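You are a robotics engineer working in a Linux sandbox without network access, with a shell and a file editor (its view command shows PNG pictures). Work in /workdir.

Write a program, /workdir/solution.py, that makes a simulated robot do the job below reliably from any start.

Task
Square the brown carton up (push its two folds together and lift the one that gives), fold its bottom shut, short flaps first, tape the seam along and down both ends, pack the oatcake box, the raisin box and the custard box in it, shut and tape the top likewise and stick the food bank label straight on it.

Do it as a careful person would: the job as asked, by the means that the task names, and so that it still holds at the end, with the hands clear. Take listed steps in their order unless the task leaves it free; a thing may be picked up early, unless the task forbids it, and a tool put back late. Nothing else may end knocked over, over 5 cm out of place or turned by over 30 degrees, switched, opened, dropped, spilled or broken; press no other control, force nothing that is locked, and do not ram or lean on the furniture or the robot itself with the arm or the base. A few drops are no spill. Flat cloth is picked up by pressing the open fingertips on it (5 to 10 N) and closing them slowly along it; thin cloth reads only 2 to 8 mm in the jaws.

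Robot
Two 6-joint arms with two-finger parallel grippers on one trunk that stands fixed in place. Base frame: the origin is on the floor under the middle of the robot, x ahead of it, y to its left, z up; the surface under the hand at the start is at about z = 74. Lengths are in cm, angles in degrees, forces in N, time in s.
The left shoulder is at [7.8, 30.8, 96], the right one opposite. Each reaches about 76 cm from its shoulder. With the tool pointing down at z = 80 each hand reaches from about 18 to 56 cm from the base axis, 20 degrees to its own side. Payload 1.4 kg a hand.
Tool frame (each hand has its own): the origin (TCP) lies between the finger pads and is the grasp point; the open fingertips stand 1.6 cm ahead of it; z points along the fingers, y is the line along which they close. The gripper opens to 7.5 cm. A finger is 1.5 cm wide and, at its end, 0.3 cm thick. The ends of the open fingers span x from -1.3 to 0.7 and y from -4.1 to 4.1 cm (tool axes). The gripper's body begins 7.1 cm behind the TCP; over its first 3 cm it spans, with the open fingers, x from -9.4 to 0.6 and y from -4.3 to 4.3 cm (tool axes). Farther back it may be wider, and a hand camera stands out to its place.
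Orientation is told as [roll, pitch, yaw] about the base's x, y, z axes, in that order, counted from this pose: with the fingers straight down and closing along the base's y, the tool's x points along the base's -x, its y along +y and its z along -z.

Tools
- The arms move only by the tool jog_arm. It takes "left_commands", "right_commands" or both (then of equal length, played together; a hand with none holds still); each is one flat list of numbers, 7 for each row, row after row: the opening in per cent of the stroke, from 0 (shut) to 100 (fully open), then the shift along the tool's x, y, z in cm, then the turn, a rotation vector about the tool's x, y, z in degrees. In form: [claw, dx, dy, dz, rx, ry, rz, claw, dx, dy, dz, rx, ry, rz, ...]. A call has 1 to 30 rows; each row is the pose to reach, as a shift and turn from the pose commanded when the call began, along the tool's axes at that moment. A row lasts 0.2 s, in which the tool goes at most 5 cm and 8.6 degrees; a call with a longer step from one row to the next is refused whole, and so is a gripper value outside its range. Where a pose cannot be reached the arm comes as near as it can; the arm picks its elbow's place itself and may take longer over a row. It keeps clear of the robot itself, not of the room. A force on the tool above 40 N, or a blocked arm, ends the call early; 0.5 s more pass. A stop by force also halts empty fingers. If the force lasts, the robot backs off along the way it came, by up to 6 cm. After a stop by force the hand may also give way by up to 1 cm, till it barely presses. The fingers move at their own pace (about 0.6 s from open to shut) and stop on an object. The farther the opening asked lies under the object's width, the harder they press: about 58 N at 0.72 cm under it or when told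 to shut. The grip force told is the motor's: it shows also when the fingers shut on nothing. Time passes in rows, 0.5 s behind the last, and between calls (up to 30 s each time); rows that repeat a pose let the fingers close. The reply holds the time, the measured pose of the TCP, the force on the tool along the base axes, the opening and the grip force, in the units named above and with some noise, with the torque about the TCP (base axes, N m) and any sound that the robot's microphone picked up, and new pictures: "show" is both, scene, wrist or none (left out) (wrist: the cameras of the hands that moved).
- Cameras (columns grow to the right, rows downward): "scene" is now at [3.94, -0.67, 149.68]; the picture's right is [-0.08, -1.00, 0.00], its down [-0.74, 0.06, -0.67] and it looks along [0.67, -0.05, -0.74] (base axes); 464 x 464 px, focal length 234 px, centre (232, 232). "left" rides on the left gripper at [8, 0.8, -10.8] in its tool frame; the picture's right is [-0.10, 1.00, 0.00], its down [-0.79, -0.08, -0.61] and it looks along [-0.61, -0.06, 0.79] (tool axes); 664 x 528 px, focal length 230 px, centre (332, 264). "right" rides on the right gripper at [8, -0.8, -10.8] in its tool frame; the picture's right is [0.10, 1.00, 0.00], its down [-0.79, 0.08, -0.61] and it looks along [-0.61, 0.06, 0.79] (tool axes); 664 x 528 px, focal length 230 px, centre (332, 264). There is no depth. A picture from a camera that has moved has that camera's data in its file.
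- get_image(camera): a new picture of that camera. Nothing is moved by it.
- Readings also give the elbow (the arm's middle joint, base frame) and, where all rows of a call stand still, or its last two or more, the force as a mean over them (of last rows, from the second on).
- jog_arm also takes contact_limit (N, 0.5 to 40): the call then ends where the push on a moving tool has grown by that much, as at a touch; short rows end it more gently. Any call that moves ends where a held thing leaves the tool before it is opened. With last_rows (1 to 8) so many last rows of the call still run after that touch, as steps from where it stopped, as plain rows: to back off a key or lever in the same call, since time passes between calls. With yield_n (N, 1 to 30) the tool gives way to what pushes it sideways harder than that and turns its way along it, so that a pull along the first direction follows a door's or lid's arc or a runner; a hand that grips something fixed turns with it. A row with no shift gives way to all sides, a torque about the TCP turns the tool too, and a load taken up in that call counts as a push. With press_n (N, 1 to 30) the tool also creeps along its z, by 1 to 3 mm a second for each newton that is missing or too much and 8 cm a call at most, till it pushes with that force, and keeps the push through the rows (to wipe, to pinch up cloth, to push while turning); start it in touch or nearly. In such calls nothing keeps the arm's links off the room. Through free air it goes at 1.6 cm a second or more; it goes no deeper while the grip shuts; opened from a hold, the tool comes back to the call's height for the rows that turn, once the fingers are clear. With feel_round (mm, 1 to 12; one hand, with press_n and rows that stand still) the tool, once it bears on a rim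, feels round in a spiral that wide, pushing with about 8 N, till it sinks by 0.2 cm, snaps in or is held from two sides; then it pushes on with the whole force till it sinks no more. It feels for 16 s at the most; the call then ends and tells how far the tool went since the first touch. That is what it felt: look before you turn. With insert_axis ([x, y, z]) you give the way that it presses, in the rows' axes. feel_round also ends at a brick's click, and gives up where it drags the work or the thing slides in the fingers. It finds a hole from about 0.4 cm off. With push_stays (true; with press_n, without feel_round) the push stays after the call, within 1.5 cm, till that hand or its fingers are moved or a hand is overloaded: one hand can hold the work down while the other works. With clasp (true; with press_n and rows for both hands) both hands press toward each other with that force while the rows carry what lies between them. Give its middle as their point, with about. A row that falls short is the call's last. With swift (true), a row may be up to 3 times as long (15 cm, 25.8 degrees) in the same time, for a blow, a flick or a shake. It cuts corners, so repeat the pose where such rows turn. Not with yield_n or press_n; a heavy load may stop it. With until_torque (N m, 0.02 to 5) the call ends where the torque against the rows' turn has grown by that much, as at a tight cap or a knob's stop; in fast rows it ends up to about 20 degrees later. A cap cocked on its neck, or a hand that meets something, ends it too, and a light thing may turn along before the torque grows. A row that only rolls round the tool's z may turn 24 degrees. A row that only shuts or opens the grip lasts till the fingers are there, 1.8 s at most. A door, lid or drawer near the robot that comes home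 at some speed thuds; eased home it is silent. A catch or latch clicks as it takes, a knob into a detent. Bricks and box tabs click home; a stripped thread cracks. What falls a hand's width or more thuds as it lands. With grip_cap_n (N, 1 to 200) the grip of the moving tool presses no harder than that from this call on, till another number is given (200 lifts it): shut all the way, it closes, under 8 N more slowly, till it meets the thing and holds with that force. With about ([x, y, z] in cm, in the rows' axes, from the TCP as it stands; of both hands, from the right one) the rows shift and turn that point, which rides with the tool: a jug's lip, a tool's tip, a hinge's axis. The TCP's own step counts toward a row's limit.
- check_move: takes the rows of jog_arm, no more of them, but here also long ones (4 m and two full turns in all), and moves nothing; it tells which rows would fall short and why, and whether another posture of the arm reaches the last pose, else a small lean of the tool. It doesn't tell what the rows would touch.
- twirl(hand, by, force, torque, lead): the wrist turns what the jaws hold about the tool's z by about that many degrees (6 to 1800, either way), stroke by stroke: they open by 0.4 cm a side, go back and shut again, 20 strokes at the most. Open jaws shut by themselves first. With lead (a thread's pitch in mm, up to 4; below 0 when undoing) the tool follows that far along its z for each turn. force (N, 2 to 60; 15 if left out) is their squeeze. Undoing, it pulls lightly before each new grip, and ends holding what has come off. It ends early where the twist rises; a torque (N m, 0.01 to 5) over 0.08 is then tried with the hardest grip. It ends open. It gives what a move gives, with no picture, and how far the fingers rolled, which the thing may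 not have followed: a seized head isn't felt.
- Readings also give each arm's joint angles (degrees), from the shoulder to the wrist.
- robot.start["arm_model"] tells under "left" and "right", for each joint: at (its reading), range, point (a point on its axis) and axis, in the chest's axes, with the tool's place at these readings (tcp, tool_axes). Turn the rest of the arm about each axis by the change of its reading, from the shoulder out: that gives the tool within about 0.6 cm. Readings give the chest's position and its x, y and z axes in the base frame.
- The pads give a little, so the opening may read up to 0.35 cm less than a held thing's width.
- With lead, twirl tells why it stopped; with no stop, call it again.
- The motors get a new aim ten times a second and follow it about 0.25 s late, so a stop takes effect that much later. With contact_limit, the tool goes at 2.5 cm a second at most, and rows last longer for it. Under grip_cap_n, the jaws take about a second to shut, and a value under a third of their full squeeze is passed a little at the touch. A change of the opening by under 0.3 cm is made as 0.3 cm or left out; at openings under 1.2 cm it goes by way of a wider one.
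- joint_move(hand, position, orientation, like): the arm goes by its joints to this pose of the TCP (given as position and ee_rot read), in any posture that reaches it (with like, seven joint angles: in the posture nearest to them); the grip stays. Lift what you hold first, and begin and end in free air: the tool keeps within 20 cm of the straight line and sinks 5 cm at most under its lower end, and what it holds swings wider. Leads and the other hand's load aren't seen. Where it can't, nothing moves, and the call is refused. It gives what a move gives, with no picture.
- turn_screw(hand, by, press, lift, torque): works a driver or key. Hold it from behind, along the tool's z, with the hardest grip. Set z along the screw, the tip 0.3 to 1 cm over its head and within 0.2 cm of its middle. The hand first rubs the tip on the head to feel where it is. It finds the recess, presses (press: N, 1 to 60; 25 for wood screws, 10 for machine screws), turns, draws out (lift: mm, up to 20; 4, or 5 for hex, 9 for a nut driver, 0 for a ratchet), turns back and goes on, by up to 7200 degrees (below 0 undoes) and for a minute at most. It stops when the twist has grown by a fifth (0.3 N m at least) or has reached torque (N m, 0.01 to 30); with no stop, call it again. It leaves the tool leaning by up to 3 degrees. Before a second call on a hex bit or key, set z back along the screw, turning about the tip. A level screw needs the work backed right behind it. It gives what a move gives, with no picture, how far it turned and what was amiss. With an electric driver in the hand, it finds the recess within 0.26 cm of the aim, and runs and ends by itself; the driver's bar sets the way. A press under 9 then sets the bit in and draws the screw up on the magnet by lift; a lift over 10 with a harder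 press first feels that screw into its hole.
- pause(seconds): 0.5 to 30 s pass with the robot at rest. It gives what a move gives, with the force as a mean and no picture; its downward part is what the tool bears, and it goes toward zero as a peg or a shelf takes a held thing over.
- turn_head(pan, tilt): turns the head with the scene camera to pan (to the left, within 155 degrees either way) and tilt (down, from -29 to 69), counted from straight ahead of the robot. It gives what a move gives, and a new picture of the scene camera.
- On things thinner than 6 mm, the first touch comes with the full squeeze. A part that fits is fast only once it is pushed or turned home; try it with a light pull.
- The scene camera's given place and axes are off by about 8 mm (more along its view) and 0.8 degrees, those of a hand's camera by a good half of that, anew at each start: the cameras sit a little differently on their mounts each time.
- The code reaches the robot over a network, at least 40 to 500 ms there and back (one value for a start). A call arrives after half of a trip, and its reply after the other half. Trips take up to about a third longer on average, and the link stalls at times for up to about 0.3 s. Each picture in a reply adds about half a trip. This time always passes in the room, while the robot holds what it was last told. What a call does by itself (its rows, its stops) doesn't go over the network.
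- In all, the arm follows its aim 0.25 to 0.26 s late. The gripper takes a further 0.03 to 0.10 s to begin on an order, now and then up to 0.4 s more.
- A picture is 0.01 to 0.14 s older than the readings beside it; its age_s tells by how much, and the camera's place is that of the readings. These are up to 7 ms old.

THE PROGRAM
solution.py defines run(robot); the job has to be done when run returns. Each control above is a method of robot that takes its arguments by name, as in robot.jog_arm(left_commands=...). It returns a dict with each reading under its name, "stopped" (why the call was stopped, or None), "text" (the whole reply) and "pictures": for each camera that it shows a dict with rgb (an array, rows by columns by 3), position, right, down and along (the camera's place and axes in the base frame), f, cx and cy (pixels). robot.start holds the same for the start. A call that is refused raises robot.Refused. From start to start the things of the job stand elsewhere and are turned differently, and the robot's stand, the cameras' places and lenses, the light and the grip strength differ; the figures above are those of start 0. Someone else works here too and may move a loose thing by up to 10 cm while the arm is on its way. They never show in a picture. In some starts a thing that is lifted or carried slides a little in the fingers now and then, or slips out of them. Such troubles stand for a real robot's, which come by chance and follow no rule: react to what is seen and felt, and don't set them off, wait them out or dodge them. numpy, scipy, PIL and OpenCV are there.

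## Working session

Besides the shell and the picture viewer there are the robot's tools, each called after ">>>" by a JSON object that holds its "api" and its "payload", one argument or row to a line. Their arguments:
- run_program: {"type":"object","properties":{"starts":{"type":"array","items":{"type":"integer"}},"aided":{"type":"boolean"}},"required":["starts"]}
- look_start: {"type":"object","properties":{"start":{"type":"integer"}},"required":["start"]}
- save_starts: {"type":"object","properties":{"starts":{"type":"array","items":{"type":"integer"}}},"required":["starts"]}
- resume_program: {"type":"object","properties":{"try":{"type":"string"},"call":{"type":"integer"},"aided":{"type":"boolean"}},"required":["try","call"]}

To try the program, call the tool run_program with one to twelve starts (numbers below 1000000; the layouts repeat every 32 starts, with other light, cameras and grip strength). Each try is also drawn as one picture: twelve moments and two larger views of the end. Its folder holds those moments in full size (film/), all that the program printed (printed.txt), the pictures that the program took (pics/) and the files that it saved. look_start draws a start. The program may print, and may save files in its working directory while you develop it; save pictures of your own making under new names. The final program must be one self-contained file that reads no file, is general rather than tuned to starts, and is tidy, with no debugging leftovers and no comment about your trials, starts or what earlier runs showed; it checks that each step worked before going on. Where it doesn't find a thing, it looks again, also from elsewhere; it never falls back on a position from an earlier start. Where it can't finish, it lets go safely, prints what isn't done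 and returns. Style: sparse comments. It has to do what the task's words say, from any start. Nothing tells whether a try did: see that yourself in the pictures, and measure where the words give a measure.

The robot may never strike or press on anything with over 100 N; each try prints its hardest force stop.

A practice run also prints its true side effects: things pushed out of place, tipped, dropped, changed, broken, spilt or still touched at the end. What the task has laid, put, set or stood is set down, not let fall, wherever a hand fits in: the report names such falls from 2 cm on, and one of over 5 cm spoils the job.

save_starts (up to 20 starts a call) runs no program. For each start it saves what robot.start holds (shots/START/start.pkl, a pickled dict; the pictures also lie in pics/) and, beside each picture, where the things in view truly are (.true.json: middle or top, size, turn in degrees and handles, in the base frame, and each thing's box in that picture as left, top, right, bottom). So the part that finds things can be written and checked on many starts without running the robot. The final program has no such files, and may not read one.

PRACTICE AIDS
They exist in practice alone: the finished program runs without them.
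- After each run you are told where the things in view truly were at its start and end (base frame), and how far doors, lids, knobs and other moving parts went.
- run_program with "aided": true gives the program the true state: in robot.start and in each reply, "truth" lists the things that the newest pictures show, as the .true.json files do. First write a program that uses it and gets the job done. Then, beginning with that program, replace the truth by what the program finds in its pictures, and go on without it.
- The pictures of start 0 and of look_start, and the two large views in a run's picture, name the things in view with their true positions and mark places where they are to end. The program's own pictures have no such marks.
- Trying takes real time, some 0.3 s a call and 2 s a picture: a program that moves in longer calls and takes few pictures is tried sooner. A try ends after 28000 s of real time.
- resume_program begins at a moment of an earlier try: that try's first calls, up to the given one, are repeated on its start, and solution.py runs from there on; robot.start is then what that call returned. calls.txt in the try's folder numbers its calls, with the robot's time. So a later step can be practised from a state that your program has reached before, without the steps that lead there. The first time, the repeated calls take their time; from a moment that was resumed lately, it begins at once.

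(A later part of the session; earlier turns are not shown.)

```bash
cd /workdir && sed -n 431,900p src/job.py
```

```text
                return
            if abs(carton.yaw) > 20 or self.slack('right', [upend_aim(carton, 0, up=0, grip=100)], 'carton') < -0.5:
                self.swing(A(max(43, self.edge + 14), -4, TABLE), -carton.yaw, True)
            else:
                self.tip_up(carton, self.spot)
                self.expect(self.spot, upright)
        raise Trouble('the carton did not stand up')

    # ------------------------------------------------------------ moving the carton

    def clasp(self, aim, force):
        """Brings both fingertips onto opposite walls; returns how far out of their aims they bear."""
        self.travel(*(aim(h, 3.5, 0).but(Z * 2.5) for h in HANDS))
        self.confirm_carton()
        self.both(lambda h: aim(h, 1.5, 0), step=2)
        self.steady(*HANDS)
        self.both(lambda h: [aim(h, 0, 0), aim(h, -0.3, min(force, 4))], step=0.7)
        out = np.mean([(self.arm[h].point() - aim(h, 0, 0).p) @ (aim(h, 1, 0).p - aim(h, 0, 0).p) for h in HANDS])
        note(self, 'clasp', round(out, 2))
        if abs(out) > 1.2:
            raise Trouble('the fingers did not meet the walls')
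        return out

    def swing(self, goal, turn, lying=False):
        """Holds two opposite walls between shut fingertips, slides the carton and turns it as far as the arms allow."""
        def aim(h, out, f, t=0, up=0):
            centre = carton.foot + (goal - carton.foot) * t + Z * ((LYING[2] if lying else self.hinge) - 2.8 + up)
            return clasp_aim(centre, way + by * t, reach, h, 40 if carton.size[2] < self.hinge + 6 else 48, out, f, lead * (t > 0))

        carton = self.things['carton']
        pairs = [(90 + wrap(carton.yaw + offset, 180), reach) for offset, reach in ((0, LONG), (90, WIDE))[:2 - lying]]
        strokes = [(np.clip(way + turn, 45, 135) - way, way, reach) for way, reach in pairs if abs(way - 90) < 53 or lying]
        by, way, reach = min(strokes, key=lambda s: abs(turn - s[0]))
        lead, force = np.clip(by / 5, -1, 1) * (0.3 + 0.55 * len(self.packed)), 2.5 if self.limp else 5 + 0.7 * len(self.packed)
        out = self.clasp(aim, force)
        self.both(lambda h: [aim(h, out, force, t) for t in np.linspace(0, 1, 9)], step=1, hold=1)
        note(self, 'swung')
        self.both(lambda h: [aim(h, out, 0, 1), aim(h, 2, 0, 1), aim(h, 2.5, 0, 1, 3)], step=1)
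        self.expect(Block(goal, carton.yaw + by, carton.size))

    def shove(self, by):
        """Pushes the carton away, or draws it nearer, by the two ends of a long wall."""
        carton, way = self.things['carton'], np.sign(by)
        goal = Block(carton.foot + X * by, 0, carton.size)
        self.travel(*(shove_aim(carton, h, way, 3).but((0, 2 * SIDE[h], 2)) for h in HANDS))
        self.confirm_carton()
        self.both(lambda h: shove_aim(carton, h, way, 1.5), step=2)
        self.steady(*HANDS)
        push = X * way * 0.5 * len(self.packed)
        self.both(lambda h: [shove_aim(place, h, way).but(f=push) for place in (carton, goal)], step=0.7, hold=1)
        self.both(lambda h: [shove_aim(goal, h, way, 1.5), shove_aim(goal, h, way, 2).but((0, 4 * SIDE[h], 3))], step=1.5)
        self.expect(goal)

    def position(self, place=None, taped_end=False):
        """Brings the standing carton square onto its place; if asked, with its taped end to the left."""
        for _ in range(9):
            carton, goal = self.find_carton(), (place or self.spot).foot
            turn, off = -carton.yaw, carton.foot - goal
            if taped_end and self.sight.taped(carton, self.hinge + 0.3, -1) > self.sight.taped(carton, self.hinge + 0.3, 1) + 0.3:
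                turn = (turn + 200) % 360 - 20 if abs(turn) < 20 else wrap(turn + 180)
            if abs(turn) > 8 or abs(off[1]) > 3:
                self.swing(goal, turn)
            elif not -1.6 < off[0] < np.clip(42 - goal[0], 1.6, 3):
                self.shove(-off[0])
            else:
                return carton
        raise Trouble('the carton does not come into place')

    def topple(self):
        """Lets the shut carton down on its far side, pivoting between two fingertips."""
        def aim(h, out, f, angle=0):
            return topple_aim(carton, edge, h, angle, out, f)

        carton = self.find_carton(standing(UPTURNED))
        if self.sight.taped(carton, UPTURNED + 0.3, 1) < 0.3:
            return
        carton, edge = self.position(), self.spot.at(-6)
        out = self.clasp(aim, 6)
        self.both(lambda h: [aim(h, out, 6, a) for a in range(0, 91, 10)], step=1, hold=2)
        note(self, 'toppled')
        self.both(lambda h: [aim(h, out, 0, 90), aim(h, 2, 0, 90), aim(h, 3.5, 0, 90).but(Z * 3)], step=1)
        self.expect(Block(edge + X * LYING[0] / 2, 0, LYING), LYING_FORM)
        carton = self.find_carton(LYING_FORM)
        if self.sight.taped(carton, LYING[2], 1) > 0.3:
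            raise Trouble('the carton did not tip over')

    # ------------------------------------------------------------ flaps

    def touch_flaps(self, aims, confirm=True):
        """Brings fingertips onto flaps; aims gives their poses by how far off the card they are."""
        self.travel(**aims(3))
        if confirm:
            self.confirm_carton()
        self.go(**aims(1.5))
        self.steady(*aims(0))
        self.go(**aims(0), step=1)

    def crease(self, carton, long, hands, angles, brace=None):
        """Folds flaps, matching the fingers' push to how far they lag; a hand that braces a wall feels the carton slide."""
        others = {h: arm.aim for h, arm in self.arm.items() if h not in hands and arm.aim.f.any()}
        push, resist, down, across = 5.5 if long else 4, 0, dict.fromkeys(hands, 0), carton.W @ X
        for angle in angles:
            for _ in range(5):
                aims = {h: flap_aim(carton, self.hinge, h, long, angle, 0, push, down[h]) for h in hands}
                sideways = sum(aim.f for aim in aims.values()) * (0.6, 0.6, 0) + across * resist
                self.go(**aims, **{h: aim.but(f=aim.f - sideways) for h, aim in others.items()}, step=1)
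                slide = (self.arm[brace].point() - others[brace].p) @ across if brace else 0
                off = {h: self.arm[h].point(aim.at) - aim.p - across * slide for h, aim in aims.items()}
                lag = np.mean([flap_axes(carton, h, long, angle)[0] @ off[h] for h in hands])
                note(self, 'crease' if long else 'crs', angle, round(lag, 2), round(push, 1), round(resist, 1), A(*down.values()), 'brown carton')
                push, resist = np.clip(push + 1.8 * lag, 2, 12 if long else 7), np.clip(resist + 2 * slide, -5, 5)
                for h in hands:
                    down[h] = np.clip(down[h] + 1.5 * (off[h][2] - lag * sin(angle)), -2, 3)
                if lag < 0.45:
                    break
            if abs(lag) > 2:
                raise Trouble('a flap does not follow the finger')

    def leave_flaps(self, carton, long, angles):
        self.go(**{h: [flap_aim(carton, self.hinge, h, long, a, 1.5) for a in np.linspace(angle - 12, 45, 5)] for h, angle in angles.items()}, step=1.5)

    def fold_short(self):
        """Bends the short flaps well past level, so that they stay down; boxes inside stop the right one."""
        carton, before = self.position(), self.form
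        deep = ['left'] if self.packed else HANDS
        self.touch_flaps(lambda out: {h: flap_aim(carton, self.hinge, h, False, 0, out) for h in HANDS})
        self.crease(carton, False, HANDS, (14, 24, 34, 46, 60, 75, 92))
        self.crease(carton, False, deep, (110, 130, 147, 159))
        self.wait(4)
        self.leave_flaps(carton, False, {h: 159 if h in deep else 92 for h in HANDS})
        self.both(lambda h: flap_aim(carton, self.hinge, h, False, 40, 4), step=2)
        note(self, 'short')
        self.find_carton(standing(self.hinge, 90, 0, 0), before)
        if self.form is before:
            raise Trouble('a short flap still stands')
        self.limp = False

    def long_flaps(self):
        """Finds the carton, and by how much each hand's flap is folded: the near one is the left hand's."""
        forms = {standing(self.hinge, 90, near, far): far for near, far in product((0, 25, 53), repeat=2)}
        carton = self.find_carton(*forms)
        note(self, 'flaps', self.sight.near_flap(carton, self.hinge), forms[self.form])
        return {'left': self.sight.near_flap(carton, self.hinge), 'right': forms[self.form]}

    def fold_far(self, carton, start):
        """The right hand folds the empty carton's far flap while the left one braces the near wall."""
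        def flap(*more):
            return flap_aim(carton, self.hinge, 'right', True, *more)

        def wall(*more):
            return flap_aim(carton, self.hinge, 'left', True, 0, *more).but(-Z * 7.3)

        self.touch_flaps(lambda out: {'left': wall(out), 'right': flap(start, out)})
        self.go(wall(0, 1))
        self.crease(carton, True, ['right'], [a for a in LONG_STEPS if a > start], 'left')
        self.go(wall(0), flap(90, 0, 9))
        self.wait(4)
        self.leave_flaps(carton, True, {'right': 90})
        self.go(wall(3), self.right.aim.but((-1, -6, 3)), step=2)

    def fold_near(self, carton, start):
        """The left hand folds the near flap while the right one holds the carton down by the far one."""
        def press(z, f=0):
            return Aim(carton.at(2.8, -4, self.hinge + z), carton.W @ lean(90, 32), f=-Z * f, grip=0)

        self.touch_flaps(lambda out: {'left': flap_aim(carton, self.hinge, 'left', True, start, out + 0.7), 'right': press(4 + out)})
        self.go(right=[press(2, 3), press(0.4, 8), press(0.4, 15)], step=1)
        self.crease(carton, True, ['left'], [a for a in LONG_STEPS if a > start], 'right')
        self.go(flap_aim(carton, self.hinge, 'left', True, 90, 0, 9), press(0.4, 9))
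        self.wait(4)
        self.leave_flaps(carton, True, {'left': 90})
        self.go(self.left.aim.but((0, 3, 3)), [press(0.4), press(7), press(7).but(-Y * 5)], step=1.5)

    def fold_packed(self, carton, start):
        """The right hand keeps its short flap down under the near flap; the left then steadies the carton on that one."""
        def flap(hand):
            return lambda out: {hand: flap_aim(carton, self.hinge, hand, True, start[hand], out)}

        def short(*more):
            return flap_aim(carton, self.hinge, 'right', False, *more).but(carton.W @ X * 2.6, R=carton.W @ lean(90, 32), at=TIP, grip=0)

        aside = Block(carton.at(0, 5), carton.yaw, carton.size)
        self.touch_flaps(lambda out: {**flap('left')(out), 'right': short(45, out)})
        self.go(right=[short(70, 0, 2), short(95, 0, 11)], step=1)
        self.crease(carton, True, ['left'], [a for a in LONG_STEPS[:8] if a > start['left']])
        self.go(right=[short(85), short(50, 3), short(30, 5)], step=1.5)
        self.crease(carton, True, ['left'], LONG_STEPS[8:])
        self.leave_flaps(carton, True, {'left': 90})
        self.go([flap_aim(aside, self.hinge, 'left', True, *more) for more in ((45, 1.5), (56,), (74, 0, 3), (90, 0, 11))], step=1.2)
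        self.touch_flaps(flap('right'), False)
        self.crease(carton, True, ['right'], [a for a in LONG_STEPS if a > start['right']])
        self.go(flap_aim(aside, self.hinge, 'left', True, 90, 0, 9), flap_aim(carton, self.hinge, 'right', True, 90, 0, 9))
        self.wait(4)
        self.leave_flaps(carton, True, {'right': 90})
        self.leave_flaps(aside, True, {'left': 90})
        self.go(self.left.aim.but((0, 3, 4)), self.right.aim.but((-1, -6, 3)))

    def fold_long(self):
        for _ in range(4):
            folded = self.long_flaps()
            if min(folded.values()) > 30:
                return
            carton, start = self.position(), {h: np.clip(angle - 12, 0, 40) for h, angle in folded.items()}
            if self.packed:
                self.fold_packed(carton, start)
            elif folded['right'] < 30:
                self.fold_far(carton, start['right'])
            else:
                self.fold_near(carton, start['left'])
            note(self, 'short')
        raise Trouble('a long flap still stands')

    def hold(self, carton):
        """Presses both long flaps shut under the left hand's open jaws."""
        above = carton.size[2] - self.hinge
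        self.travel(hold_aim(carton, self.hinge, above + 3))
        self.confirm_carton()
        self.steady('left')
        self.go([hold_aim(carton, self.hinge, min(z, above), f) for z, f in ((4, 0), (2, 3), (0.4, 8), (0.4, 15))], step=1)
        note(self, 'held')
        if abs(self.left.point()[2] - self.left.aim.p[2]) > 1.3:
            raise Trouble('the flaps do not lie flat')
        self.things['carton'] = Block(carton.foot, carton.yaw, (*carton.size[:2], self.hinge + 0.3))

    # ------------------------------------------------------------ tape

    def confirm_gun(self, gun):
        return self.unmoved('tape gun', gun, self.peer('right').gun(Block(gun.at(6), 0, (36, 36, 6))), 2.5)

    def swivel_gun(self, to):
        """Slides and turns the gun on the table toward a place, as far as the wrist allows."""
        def within_reach(t, turn):
            return all(swivel_aim(blend(gun, to, k, 360), turn).joints('right')[1] > 2 for k in np.linspace(0, t, 9))

        gun = self.things['gun']
        share, turn = next((way for way in product((1, 0.75, 0.5, 0.25), (0, 180)) if within_reach(*way)), (0, 0))
        if not share:
            raise Trouble('the tape gun is out of reach')
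        way = [blend(gun, to, t, 360) for t in np.linspace(0, share, 5)]
        self.travel(right=swivel_aim(gun, turn, 8, 100))
        self.confirm_gun(gun)
        self.go(right=swivel_aim(gun, turn), step=2)
        self.go(right=swivel_aim(gun, turn, 0, 0), hold=3, grip_cap_n=200)
        if not 1.5 < self.right.width < 3.6:
            raise Trouble('missed the tape gun')
        self.go(right=[swivel_aim(place, turn, 0.5) for place in way] + [swivel_aim(way[-1], turn)], step=1, turn=3)
        self.go(right=swivel_aim(way[-1], turn, 0, 100), hold=2)
        self.go(right=swivel_aim(way[-1], turn, 8))
        self.things['gun'] = way[-1]
        self.survey()

    def gun_slack(self, gun):
        return self.slack('right', [gun_aim(gun, up) for up in (0, 8)], 'gun')

    def gun_station(self, gun):
        """The nearest place for the gun where the hand can take it the way it tapes with."""
        places = [Gun(gun.foot + (x, y, 0), yaw) for x, y, yaw in product(range(-10, 7, 2), range(-10, 11, 2), range(20, 61, 5))]
        others = self.blocks('gun')[1:] + [Block(self.spot.foot, 0, (40, 54, 10))]
        for place in sorted(places, key=lambda g: norm(g.at(9.5) - gun.at(9.5)) + abs(g.yaw - gun.yaw) / 6):
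            if place.at(-9)[0] > self.edge and self.gun_slack(place) > 3.5 and min(b.gap(place.rim()) for b in others) > 2:
                return place
        raise Trouble('no place to take the tape gun from')

    def ready_gun(self):
        self.survey()
        self.gun_home = self.gun_home or self.things['gun']
        for _ in range(4):
            if self.gun_slack(self.things['gun']) < 1:
                self.swivel_gun(self.gun_station(self.things['gun']))

    def stow_gun(self):
        """Leaves the gun as it was found."""
        for _ in range(3):
            self.survey()
            gun, home = self.things['gun'], self.gun_home
            if norm(gun.at(9.5) - home.at(9.5)) < 2 and abs(gun.yaw - home.yaw) < 10:
                return
            self.swivel_gun(home)
        raise Trouble('the tape gun is not back in its place')

    def take_gun(self):
        gun = self.things['gun']
        self.travel(right=gun_aim(gun, 8))
        self.go(right=gun_aim(gun, 3.5))
        seen = self.confirm_gun(gun)
        self.go(right=gun_aim(seen, 3))
        self.steady('right')
        self.go(right=gun_aim(seen), step=1.2)
        self.go(right=gun_aim(seen, grip=0), hold=4, grip_cap_n=200)
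        note(self, 'gun', self.right.width)
        if not 1.5 < self.right.width < 3.6:
            raise Trouble('missed the tape gun')
        place = seen if self.gun_slack(gun) > 2 else self.gun_station(gun)
        del self.things['gun']
        self.right.held = np.column_stack([(GUN_BALLS[:, :3] - HANDLE) @ GUN_GRIP, GUN_BALLS[:, 3]])
        self.right.load, self.put_down = (4.5, GUN_GRIP.T @ X * 8), lambda: self.set_gun(place)
        self.go(right=gun_aim(seen, 10, 0), step=2)
        note(self, 'gunup', 'red tape gun', self.right.p)
        return place

    def set_gun(self, place):
        self.travel(right=gun_aim(place, 9, 0), step=3, turn=6)
        note(self, 'gundown', 'red tape gun', self.right.p, self.right.width)
        self.go(right=[gun_aim(place, 3, 0), gun_aim(place, 0.5, 0)], step=1.2)
        self.right.held = self.right.load = self.put_down = None
        self.go(right=gun_aim(place, 0.2, 0), step=1)
        self.go(right=gun_aim(place, 0.2), hold=3)
        self.things['gun'] = place
        self.go(right=gun_aim(place, 8), step=2)

    def run_tape(self, carton):
        """Lays tape up the right end wall and along the seam to just past its middle.

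        The height that the roller rides at, as read, also tells by how much the camera misjudges its distance.
        """
        def aim(*more):
            return roller_aim(carton, self.hinge, roller, 0.6 * (1.7 - self.ride), *more)

        def roll(y, z, fy=0, fz=0, **options):
            self.go(hold_aim(carton, self.hinge, 0.4, 15, 0.6 * fy), aim(y, z, fy, fz), step=0.7, **options)
            at = carton.W.T @ (self.right.point(roller) - carton.at(z=self.hinge))
            note(self, 'roll', round(y, 1), round(z, 1), fy, fz, at)
            return at[1:]

        roller = GUN_GRIP.T @ (ROLLER - HANDLE)
        self.travel(right=aim(-LONG - 6, -3), step=3, turn=6)
        self.steady('right')
        seen = self.look().roller(self.right.point(roller))
        note(self, 'roller', seen is not None and seen - self.right.point(roller))
        if seen is None:
            raise Trouble('the tape gun sits askew in the hand')
        roller = self.right.R.T @ (seen - self.right.p)
        low = max(-6.5, 5 - self.hinge)
        roll(-LONG - 3.5, low)
        self.steady('right')
        self.right.way_out = [aim(-LONG - 5, 0), aim(-LONG - 6, 5)]
        wall = roll(-LONG + 0.3, low, hold=1)[0]
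        pressed = min(roll(wall, low, 6.5)[0], wall + 1)
        roll(pressed, low, 6.5)
        roll(pressed, self.ride - 2.4, 6.5)
        for z in np.arange(self.ride - 1.6, 4.5, 0.6):
            y, top = roll(wall, z, 2.5)
            if y > wall + 1.8:
                break
        else:
            raise Trouble('the roller did not get over the edge')
        self.right.way_out = []
        for y, force in ((2.8, 2), (2.4, 7.5), (2.4, 7.5)):
            top = roll(wall + y, top - 0.3, 0, -force)[1] + 0.2
        self.ride = np.clip(top, 0.3, 2.4)
        roll(wall + 14.4, top, 0.9, -7.5)
        self.go(right=[aim(wall + 14.4, top), aim(wall + 13, top + 4), aim(wall + 4, top + 6)], step=1.2)

    def tape_end(self, second):
        self.ready_gun()
        carton = self.position(taped_end=second)
        self.hold(carton)
        place = self.take_gun()
        self.run_tape(carton)
        self.set_gun(place)
        self.go([hold_aim(carton, self.hinge, 0.4), hold_aim(carton, self.hinge, 5)], step=1.2)
        self.travel(REST['left'], inspect_aim(carton, self.hinge))
        down = self.peer('right').tape_down(carton, self.hinge)
        carton = self.find_carton(standing(self.hinge), self.form)
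        along = min(self.sight.taped(carton, self.hinge + 0.3, side) for side in (-1, 1)[:1 + second])
        note(self, 'taped', along, down)
        if along < 0.9 or down < 3:
            raise Trouble('the tape does not cover the seam and the end')
        self.expect(carton, standing(self.hinge))

    # ------------------------------------------------------------ packing

    def pack(self, name):
        self.position()
        options = pack_grasps(name)
        if not self.grasps(name, options) and self.park(name):
            self.position()
        if not self.grasps(name, options):
            raise Trouble(f'no hold on the {name}')
        carton = self.things['carton']
        aims = pack_way(carton, BOXES[name], len(self.packed))
        self.lift_box(name, self.grasps(name, options)[0])
        self.travel(aims[0], step=3)
        self.steady('left')
        self.confirm_carton()
        for i, aim in enumerate(aims[1:]):
            self.left.way_out = aims[i::-1]
            self.go(aim, step=1.2)
            note(self, 'pack', name)
        self.release(1)
        self.leave('left')
        note(self, 'pack', name)
        if not self.peer('left').patches(name, Block(carton.foot, carton.yaw, (15, 22, 8)), 8, 2):
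            raise Trouble(f'the {name} is not in the carton')
        self.packed.append(name)

    # ------------------------------------------------------------ label

    def take_label(self):
        """Pinches the end that overhangs the feeder and peels the label off; returns the hand and its tilt."""
        def rating(hand, tilt):
            way = [label_aim(label, hand, *more, tilt=tilt) for more in ((-3, 2), (-1.5, 0), (1.5, 0), (-2, 12))]
            return min(self.slack(hand, way, 'feeder'), 2.5) - tilt / 50

        self.find_label(True)
        label = self.label
        hand, tilt = max(product(HANDS, (48, 55, 62, 68)), key=lambda way: rating(*way) - (way[1] < 55))
        self.travel(**{hand: label_aim(label, hand, -3, 2, tilt=tilt)})
        self.unmoved('label', label, self.peer(hand).label(Block(label.foot, 0, (30, 30, 8))), 3)
        self.one(hand, label_aim(label, hand, -1.5, tilt=tilt))
        self.steady(hand)
        self.one(hand, label_aim(label, hand, 1.5, tilt=tilt), step=1)
        self.arm[hand].loose = True
        self.one(hand, label_aim(label, hand, 1.5, 1, 0, tilt), hold=6, grip_cap_n=15)
        note(self, 'pinch', hand, tilt, 'food bank label')
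        self.one(hand, [label_aim(label, hand, 1, 4, 0, tilt), label_aim(label, hand, -2, 12, 0, tilt)], step=1.5)
        self.arm[hand].held = np.array([[0, 0, 4, 4], [0, 1.5 * SIDE[hand], 8.5, 4]])
        return hand, tilt

    def stick_label(self):
        limit = self.things['feeder'].corners()[:, 0].min() - 21
        carton = self.position(Block((max(min(39, limit), self.edge + 9, 33), -1, TABLE), 0, LABEL))
        hand, tilt = self.holder = self.holder or self.take_label()
        other, s = HANDS[hand == 'left'], SIDE[hand]
        hover, goal = (Block(carton.at(x, s * y, UPRIGHT + 0.2), carton.yaw, LABEL) for x, y in ((-2.5, 5), (2.6, 0)))
        self.travel(**{hand: stick_aim(hover, hand, tilt, -3, 11)})
        self.steady(hand)
        self.confirm_carton()
        end = Block(hover.at(0, -5.5 * s, 3), hover.yaw, LABEL)
        seen = self.sight.label_end(end, s)
        note(self, 'over', 'food bank label', carton.yaw, seen and seen.foot - end.foot, seen and seen.yaw)
        self.arm[hand].held = self.holder = None
        if seen is None:
            self.arm[hand].loose = False
            raise Trouble('the label is not in the hand')
        place = goal
        self.one(hand, stick_aim(place, hand, tilt, -3, 10.5))
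        self.steady(hand)
        self.one(hand, [stick_aim(place, hand, tilt, -9.7 * (1 - cos(a)), 0.7 + 9.7 * sin(a)) for a in (48, 36, 24, 12, 0)], step=0.8)
        note(self, 'laid', 'food bank label')
        self.travel(**{other: rub_aim(goal, other, 0, 4, 5)})
        self.one(other, [rub_aim(goal, other, 0, *more) for more in ((3.8, 0), (3.8, 0, 6), (3.8, 1), (0.3, 1.5), (0.3, 0), (0.3, 0, 9))], step=1)
        self.one(hand, stick_aim(place, hand, tilt, 0.3, 1.2, 20), hold=3)
        self.one(hand, [stick_aim(place, hand, tilt, 4.5, 1.2, 20), stick_aim(place, hand, tilt, 12, 6, 20)], step=0.8)
        self.arm[hand].loose = False
        self.one(other, [rub_aim(goal, other, 0, 0.3, up) for up in (0, 1.5, 6)], step=1.5)

    def smooth_label(self):
        """Presses the label down all over, and checks that it lies straight."""
        carton = self.position()
        label = self.sight.stuck_label(carton, Block(carton.at(z=UPRIGHT + 0.2), carton.yaw, LABEL))
        note(self, 'done', 'food bank label', carton.yaw, label and label.foot - carton.foot, label and label.yaw)
        if label is None or abs(wrap(label.yaw - carton.yaw, 180)) > 8:
            raise Trouble('the label does not lie straight on the top')
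        self.travel(rub_aim(label, 'left', 0, -3.8, 4))
        self.confirm_carton()
        for y, x in product((-3.8, 0, 3.8), (-2.2, 2.2)):
            self.go([rub_aim(label, 'left', x, y, *more) for more in ((1.5,), (0,), (0, 6), (0,), (1.5,))], step=1.5)
        self.go(self.left.aim.but(Z * 4))

    def plan(self):
        def shut(end):
            return [(f'fold the {end} short flaps', self.fold_short), (f'fold the {end} long flaps', self.fold_long),
                    (f'tape one end of the {end}', self.tape_end, False), (f'tape the other end of the {end}', self.tape_end, True)]

        return [('find the things', self.begin), ('clear the table', self.clear_table), ('make room', self.make_room),
                ('square the carton up', self.square_up), ('stand it on end', self.stand_up, UPTURNED, TUBE_FORM), *shut('bottom'),
                ('tip it over', self.topple), ('stand it upright', self.stand_up, UPRIGHT, LYING_FORM),
                *((f'pack the {name}', self.pack, name) for name in BOXES), *shut('top'),
                ('stick the label on', self.stick_label), ('press the label down', self.smooth_label), ('put the tape gun back', self.stow_gun)]
```

```bash
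cd /workdir && cat src/kin.py src/bot.py
```

```text
import re
from itertools import combinations, permutations, product, zip_longest

import cv2
import numpy as np
from scipy.optimize import least_squares
from scipy.spatial.transform import Rotation as Rot

X, Y, Z = np.eye(3)
DOWN = np.diag([-1.0, 1.0, -1.0])


def A(*v):
    return np.array(v, float)


def norm(v):
    return float(np.linalg.norm(v))


def unit(v):
    return np.asarray(v, float) / norm(v)


def sin(a):
    return np.sin(np.radians(a))


def cos(a):
    return np.cos(np.radians(a))


def wrap(a, period=360):
    return (a + period / 2) % period - period / 2


def heading(v):
    return float(np.degrees(np.arctan2(v[1], v[0])))


def rotv(v):
    return cv2.Rodrigues(np.radians(np.asarray(v, float)))[0]


def logr(R):
    return Rot.from_matrix(R).as_rotvec(degrees=True)


def rpy(r, p, y):
    return rotv(Z * y) @ rotv(Y * p) @ rotv(X * r) @ DOWN


def to_rpy(R):
    return Rot.from_matrix(R @ DOWN).as_euler('xyz', degrees=True)


def frame(z, x):
    z = unit(z)
    x = unit(x - z * np.dot(x, z))
    return np.column_stack([x, np.cross(z, x), z])


def lean(way, tilt, roll=0):
    """Fingers tilted from straight down toward a heading, then rolled."""
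    return rotv(Z * way) @ rotv(-Y * tilt) @ rotv(Z * roll) @ DOWN


# ---------------------------------------------------------------- arm model

SIDE = {'left': 1, 'right': -1}
UPPER, FORE, BEND, WRIST, HAND, CRANK = 26.4, 25.22, 13.76, 7.4, 16.55, 4.45
LIMITS = np.array([[-148, 173], [-88, 118], [28, 175], [-88, 88], [2, 178], [-118, 118]], float)
STIFFNESS = A(80, 80, 80, 10, 10, 10)
FRICTION = A(0.33, 0.52, 0.55, 0.6, 0.52, 0.35)


def ik(hand, p, R):
    """Joint angles for a TCP pose, and their least distance from a limit."""
    s, z = SIDE[hand], R[:, 2]
    w = p - CRANK * R[:, 0] - HAND * z - A(6, 30 * s, 96)
    az = np.arctan2(w[1], w[0])
    e, n = A(np.cos(az), np.sin(az), 0), A(-np.sin(az), np.cos(az), 0)
    side = np.arcsin(np.clip(z @ n, -1, 1))
    pitch = (np.arctan2(z @ e, z[2]) + 0.5) % (2 * np.pi) - 0.5
    r = np.hypot(w[0], w[1]) - 2 - WRIST * np.sin(pitch)
    v = w[2] - WRIST * np.cos(pitch)
    elbow = np.arccos(np.clip((r * r + v * v - UPPER ** 2 - FORE ** 2) / (2 * UPPER * FORE), -1, 1))
    shoulder = np.arctan2(r, v) - np.arctan2(FORE * np.sin(elbow), UPPER + FORE * np.cos(elbow))
    x0 = np.cos(pitch) * e - np.sin(pitch) * Z
    roll = np.arctan2(R[:, 0] @ np.cross(z, x0), R[:, 0] @ x0)
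    q = np.degrees([-s * az, shoulder, elbow, pitch - shoulder - elbow, s * side, -s * roll])
    q += [0, 0, BEND, -BEND, 90, 0]
    return q, min(*(q - LIMITS[:, 0]), *(LIMITS[:, 1] - q), 3 * (UPPER + FORE - 0.4 - np.hypot(r, v)))


def chain(hand, q):
    """TCP pose, and a point and the axis of each joint."""
    s = SIDE[hand]
    e, n = A(cos(q[0]), -s * sin(q[0]), 0), A(s * sin(q[0]), cos(q[0]), 0)
    pitch, side, roll = q[1] + q[2] + q[3], s * (q[4] - 90), -s * q[5]
    p0 = A(6, 30 * s, 96)
    p1 = p0 + 2 * e
    p2 = p1 + UPPER * (sin(q[1]) * e + cos(q[1]) * Z)
    p3 = p2 + FORE * (sin(q[1] + q[2] - BEND) * e + cos(q[1] + q[2] - BEND) * Z)
    d = sin(pitch) * e + cos(pitch) * Z
    p4 = p3 + WRIST * d
    z, x0 = cos(side) * d + sin(side) * n, cos(pitch) * e - sin(pitch) * Z
    x = cos(roll) * x0 + sin(roll) * np.cross(z, x0)
    R = np.column_stack([x, np.cross(z, x), z])
    return p4 + CRANK * x + HAND * z, R, np.array([p0, p1, p2, p3, p4, p4]), np.array([-s * Z, n, n, n, -s * x0, -s * z])


def fk(hand, q):
    return chain(hand, q)[:2]


def give(hand, q, point, force):
    """Degrees by which the joints must be aimed further to exert a force at a point."""
    points, axes = chain(hand, q)[2:]
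    return np.degrees(np.cross(axes, point - points) @ force / 100 / STIFFNESS)



# ---------------------------------------------------------------- arm shape

PLATE = A(16, 87)
FINGER = np.array([[-0.3, 0.1, 1.0, 0.6], [-0.6, 0.3, -0.6, 0.9], [-0.6, 0.6, -2.6, 1.2], [-2.6, 0.6, -2.6, 1.1],
                   [-1, 1, -5, 1.7], [-4.2, 1, -5, 1.7]])
PALM = np.array([[x, y, -7.4, 1.6] for x in (-0.9, -4.4, -7.9) for y in (-2.8, 0, 2.8)]
                + [[-4.4, 0, -11.5, 3], [-4.4, 0, -16.5, 3.2], [1.5, 0, -12.2, 0.9], [5, 0, -12, 0.9], [8.5, 0, -11.6, 1.9]])


def balls(hand, q, width=0):
    """The hand and forearm as spheres (x, y, z, radius); the fingers come first."""
    p, R, joints, axes = chain(hand, q)
    finger = FINGER + [0, width / 2, 0, 0]
    tool = np.vstack([finger, finger * [1, -1, 1, 1], PALM])
    arm = [[*(joints[4] + SIDE[hand] * axes[4] * 6.5), 3.8], [*joints[3], 3.8]]
    arm += [[*(joints[2] + (joints[3] - joints[2]) * t), 3.5] for t in (0, 0.3, 0.55, 0.8)]
    return np.vstack([np.column_stack([p + tool[:, :3] @ R.T, tool[:, 3]]), arm])


def off_plate(s):
    d = s[:, [0, 2]] - PLATE
    return (np.linalg.norm(np.maximum(d, 0), axis=1) + np.minimum(d.max(1), 0) - s[:, 3]).min()


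def apart(a, b):
    return (np.linalg.norm(a[:, None, :3] - b[None, :, :3], axis=2) - a[:, None, 3] - b[None, :, 3]).min()


class Block:
    """An upright cuboid: the middle of its underside, its turn and its size."""

    def __init__(self, foot, yaw, size):
        self.foot, self.yaw, self.size, self.W = A(*foot), yaw, A(*size), rotv(Z * yaw)

    def at(self, x=0, y=0, z=0):
        return self.foot + self.W @ A(x, y, z)

    def corners(self):
        return np.array([self.at(*(self.size * (x, y, z))) for z in (0, 1)
                         for x, y in ((0.5, 0.5), (0.5, -0.5), (-0.5, -0.5), (-0.5, 0.5))])

    def rim(self):
        """Points round the lower edge, as spheres of no size."""
        c = self.corners()[:4] + Z
        points = np.vstack([np.linspace(a, b, int(norm(b - a) / 2) + 2) for a, b in zip(c, np.roll(c, 1, 0))])
        return np.column_stack([points, np.zeros(len(points))])

    def gap(self, s):
        d = np.abs((s[:, :3] - self.at(z=self.size[2] / 2)) @ self.W) - self.size / 2
        return (np.linalg.norm(np.maximum(d, 0), axis=1) + np.minimum(d.max(1), 0) - s[:, 3]).min()

# ---------------------------------------------------------------- motion

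HANDS = ('left', 'right')
TCP, TIP = A(0, 0, 0), A(-0.1, 0, 1.6)
CLEAR = 3.0


class Trouble(Exception):
    pass


class Aim:
    """Where the tool point `at` is to be, the tool's axes, the force it exerts and the grip."""

    def __init__(self, p, R, at=TIP, f=(0, 0, 0), grip=None):
        self.p, self.R, self.at, self.f, self.grip = A(*p), R, A(*at), A(*f), grip

    def point(self, at):
        return self.p + self.R @ (at - self.at)

    def but(self, by=(0, 0, 0), **changes):
        aim = Aim(**{**vars(self), **changes})
        aim.p = aim.p + A(*by)
        return aim

    def joints(self, hand):
        return ik(hand, self.point(TCP), self.R)


REST = {hand: Aim((17, 47 * s, 101), lean(55 * s, 8), TCP) for hand, s in SIDE.items()}


class Arm:
    def __init__(self, hand, reading):
        self.hand, self.load, self.held, self.loose, self.way_out = hand, None, None, False, []
        self.grip = 100 if reading[hand + '_grip_width'] > 7 else 0
        self.read(reading)
        self.settle()

    def read(self, reading):
        hand = self.hand
        self.p, self.R = A(*reading[hand + '_position']), rpy(*reading[hand + '_ee_rot'])
        self.force, self.width = A(*reading[hand + '_force']), reading[hand + '_grip_width']

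    def settle(self):
        self.sent = self.p, self.R
        self.aim = Aim(self.p, self.R, TCP, grip=self.grip)
        self.q, self.play, self.trim = self.aim.joints(self.hand)[0], np.zeros(6), np.zeros(6)

    def point(self, at=None):
        return self.p + self.R @ (self.aim.at if at is None else at)

    def command(self, aim):
        """The pose to ask for, so that the soft joints come to rest at the aim."""
        q = aim.joints(self.hand)[0]
        self.play = np.clip(self.play + (q - self.q) / 0.12, -1, 1)
        self.trim = self.trim * np.exp(-norm(q - self.q) / 40)
        self.q, self.aim, self.grip = q, aim, aim.grip
        ask = q + self.play * FRICTION + self.trim + give(self.hand, q, aim.p, aim.f)
        if self.load:
            ask += give(self.hand, q, aim.point(self.load[1]), self.load[0] * Z)
        return fk(self.hand, np.clip(ask, LIMITS[:, 0] + 0.7, LIMITS[:, 1] - 0.7))


def between(hand, a, b, t, swing):
    f = a.f + (b.f - a.f) * t
    if swing:
        qa, qb = a.joints(hand)[0], b.joints(hand)[0]
        p, R = fk(hand, qa + (qb - qa) * t)
        return Aim(p + R @ b.at, R, b.at, f, b.grip)
    start = a.point(b.at)
    return Aim(start + (b.p - start) * t, a.R @ rotv(logr(a.R.T @ b.R) * t), b.at, f, b.grip)


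def span(a, b, step, turn):
    return max(norm(b[0] - a[0]) / step, norm(logr(a[1].T @ b[1])) / turn)


class Body:
    def __init__(self, robot):
        self.robot, self.last = robot, robot.start
        self.arm = {hand: Arm(hand, robot.start) for hand in HANDS}
        self.left, self.right = self.arm['left'], self.arm['right']

    def blocks(self):
        return [Block((60, 0, 64), 0, (90, 200, 10))]

    def take(self, reply):
        self.last = reply
        for arm in self.arm.values():
            arm.read(reply)
        return reply

    def move(self, left=None, right=None, step=4.0, turn=7.5, hold=0, swing=False, **options):
        """Runs the hands through their aims together; False if the robot stopped short."""
        ways = {h: list(w) if isinstance(w, (list, tuple)) else [w]
                for h, w in zip(HANDS, (left, right)) if w is not None}
        rows = {h: [] for h in ways}
        for k in range(max(map(len, ways.values()))):
            legs, count = {}, 1
            for h, way in ways.items():
                a, b = self.arm[h].aim, way[min(k, len(way) - 1)]
                b = b.but(grip=a.grip) if b.grip is None else b
                poses = [between(h, a, b, t, swing) for t in np.linspace(0, 1, 5 if swing else 2)]
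                poses = [(m.point(TCP), m.R) for m in poses]
                length = sum(span(p, q, step, turn) for p, q in zip(poses, poses[1:]))
                legs[h], count = (a, b), max(count, int(np.ceil(max(length, norm(b.f - a.f) / 2.5))))
            for i in range(1, count + 1):
                for h, (a, b) in legs.items():
                    rows[h].append((*self.arm[h].command(between(h, a, b, i / count, swing)), b.grip))
        return self.play({h: r + r[-1:] * hold for h, r in rows.items()}, **options)

    def play(self, rows, **options):
        queue, at = [], {h: self.arm[h].sent for h in rows}
        for row in zip(*rows.values()):
            row = dict(zip(rows, row))
            count = int(max(span(at[h], row[h], 4.9, 8.4) for h in row)) + 1
            for t in np.arange(1, count + 1) / count:
                queue.append({h: (at[h][0] + (p - at[h][0]) * t, at[h][1] @ rotv(logr(at[h][1].T @ R) * t), grip)
                              for h, (p, R, grip) in row.items()})
            at = row
        for i in range(0, len(queue), 30):
            part, commands = queue[i:i + 30], {}
            for h in rows:
                p, R = self.arm[h].sent
                commands[h + '_commands'] = [float(v) for row in part for v in
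                                             (row[h][2], *(R.T @ (row[h][0] - p)), *logr(R.T @ row[h][1]))]
                self.arm[h].sent = part[-1][h][:2]
            try:
                reply = self.take(self.robot.jog_arm(**commands, **options))
            except self.robot.Refused:
                reply = {'stopped': 'refused', 'text': ''}
            lost = re.search(r'row (\d+) \((\w+) hand\): the held thing left', reply['text'])
            if lost and self.arm[lost[2]].loose:
                return self.play_on(queue[i + int(lost[1]) - 1:], **options)
            short = re.findall(r'short by ([\d.]+) cm and ([\d.]+) degrees', reply['text'])
            if reply['stopped'] or any(float(cm) > 1 or float(degrees) > 5 for cm, degrees in short):
                for h in HANDS if reply['stopped'] else rows:
                    self.arm[h].settle()
                return False
        return True

    def play_on(self, queue, **options):
        """The jaws can't tell whether they hold paper or loose card, so such a stop means nothing."""
        rows = {h: [row.get(h, (*arm.sent, arm.grip)) for row in queue] for h, arm in self.arm.items()}
        for arm in self.arm.values():
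            arm.sent = arm.p, arm.R
        return self.play(rows, **options)

    def steady(self, *hands, within=0.15, tries=3):
        """Trims the joints of hands in free air until the readings meet the aims."""
        for _ in range(tries):
            rows = {}
            for h in hands:
                arm = self.arm[h]
                if norm(arm.point(arm.aim.at) - arm.aim.p) > within:
                    error = arm.q - ik(h, arm.p, arm.R)[0]
                    off = np.abs(error) > 0.1
                    arm.trim = arm.trim + np.where(off & (arm.play * error > 0), np.clip(error, -3, 3), 0)
                    arm.play = np.where(off, np.sign(error), arm.play)
                    rows[h] = [(*arm.command(arm.aim), arm.grip)]
            if not rows or not self.play(rows):
                break

    def shape(self, hand, q):
        arm = self.arm[hand]
        s = balls(hand, q, arm.grip * 0.075)
        if arm.held is None:
            return s
        p, R = fk(hand, q)
        return np.vstack([s, np.column_stack([p + arm.held[:, :3] @ R.T, arm.held[:, 3]])])

    def leeway(self, q, hands):
        s = {h: self.shape(h, q[h]) for h in HANDS}
        moving = np.vstack([s[h] for h in hands])
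        return min(apart(*s.values()) - 1, off_plate(moving) + 1, *(b.gap(moving) for b in self.blocks()))

    def routes(self, start, goal):
        def raised(q, by, hands):
            return {h: q[h] + A(0, -by, 0, 0, 0, 0) * (h in hands) for h in HANDS}

        both = [h for h in HANDS if goal[h] is not start[h]]
        rest = {h: REST[h].joints(h)[0] if h in both else start[h] for h in HANDS}
        stops = [[]] + [[{**start, h: goal[h]}] for h in both if len(both) == 2] + [[rest], [rest, {**goal, 'left': rest['left']}]]
        for middle in stops:
            for up, down in ((0, 0), (0, 10), (10, 0), (10, 10), (10, 22), (22, 10), (22, 22), (35, 35)):
                way = [start, *middle, goal]
                path = [start]
                for a, b in zip(way, way[1:]):
                    hands = [h for h in HANDS if a[h] is not b[h]]
                    path += [raised(a, up, hands)] * (up > 0) + [raised(b, down, hands)] * (down > 0) + [b]
                yield path

    def travel(self, left=None, right=None, **options):
        """Swings the hands to their aims on a way that keeps clear of everything known."""
        aims = {h: aim for h, aim in zip(HANDS, (left, right)) if aim is not None}
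        for h, aim in aims.items():
            self.arm[h].grip = max(self.arm[h].grip, aim.grip or 0)
        start = {h: self.arm[h].q for h in HANDS}
        goal = {**start, **{h: aim.joints(h)[0] for h, aim in aims.items()}}
        ends = [(q, min(self.leeway(q, aims), CLEAR) - 0.4) for q in (start, goal)]
        best = -np.inf, None
        for path in self.routes(start, goal):
            worst = 0
            for a, b in zip(path, path[1:]):
                count = int(max(np.abs(a[h] - b[h]).max() for h in aims) / 4) + 2
                for t in np.arange(1, count + 1) / count:
                    q = {h: a[h] + (b[h] - a[h]) * t for h in HANDS}
                    need = min(CLEAR, *(gap + 0.04 * max(norm(q[h] - end[h]) for h in aims) for end, gap in ends))
                    worst = min(worst, self.leeway(q, aims) - need)
                    if worst < best[0]:
                        break
            if worst > best[0]:
                best = worst, path
            if worst == 0:
                break
        if best[0] < -2:
            raise Trouble('no free way for the arms')
        ways = {h: [Aim(*fk(h, q[h]), TCP, grip=aim.grip) for q in best[1][1:-1]] + [aim] for h, aim in aims.items()}
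        if not self.move(**ways, swing=True, **options):
            raise Trouble('an arm was stopped on its way')

    def rest(self, *hands):
        away = [h for h in hands or HANDS if norm(self.arm[h].q - REST[h].joints(h)[0]) > 1]
        if away:
            self.travel(**{h: REST[h] for h in away})
        for h in away:
            self.align(self.arm[h])

    def align(self, arm):
        """Gives the robot a whole pose again if the rows, which are relative, have drifted off it."""
        if span(arm.sent, (arm.p, arm.R), 1.2, 2.5) > 1:
            note(self, 'align', arm.hand, arm.sent[0] - arm.p, logr(arm.sent[1].T @ arm.R))
            try:
                self.take(self.robot.joint_move(hand=arm.hand, position=arm.sent[0].tolist(), orientation=to_rpy(arm.sent[1]).tolist(),
                                                like=np.insert(arm.q, 2, 0).tolist()))
            except self.robot.Refused:
                arm.settle()
            note(self, 'align', arm.hand, arm.sent[0] - arm.p, logr(arm.sent[1].T @ arm.R))
```

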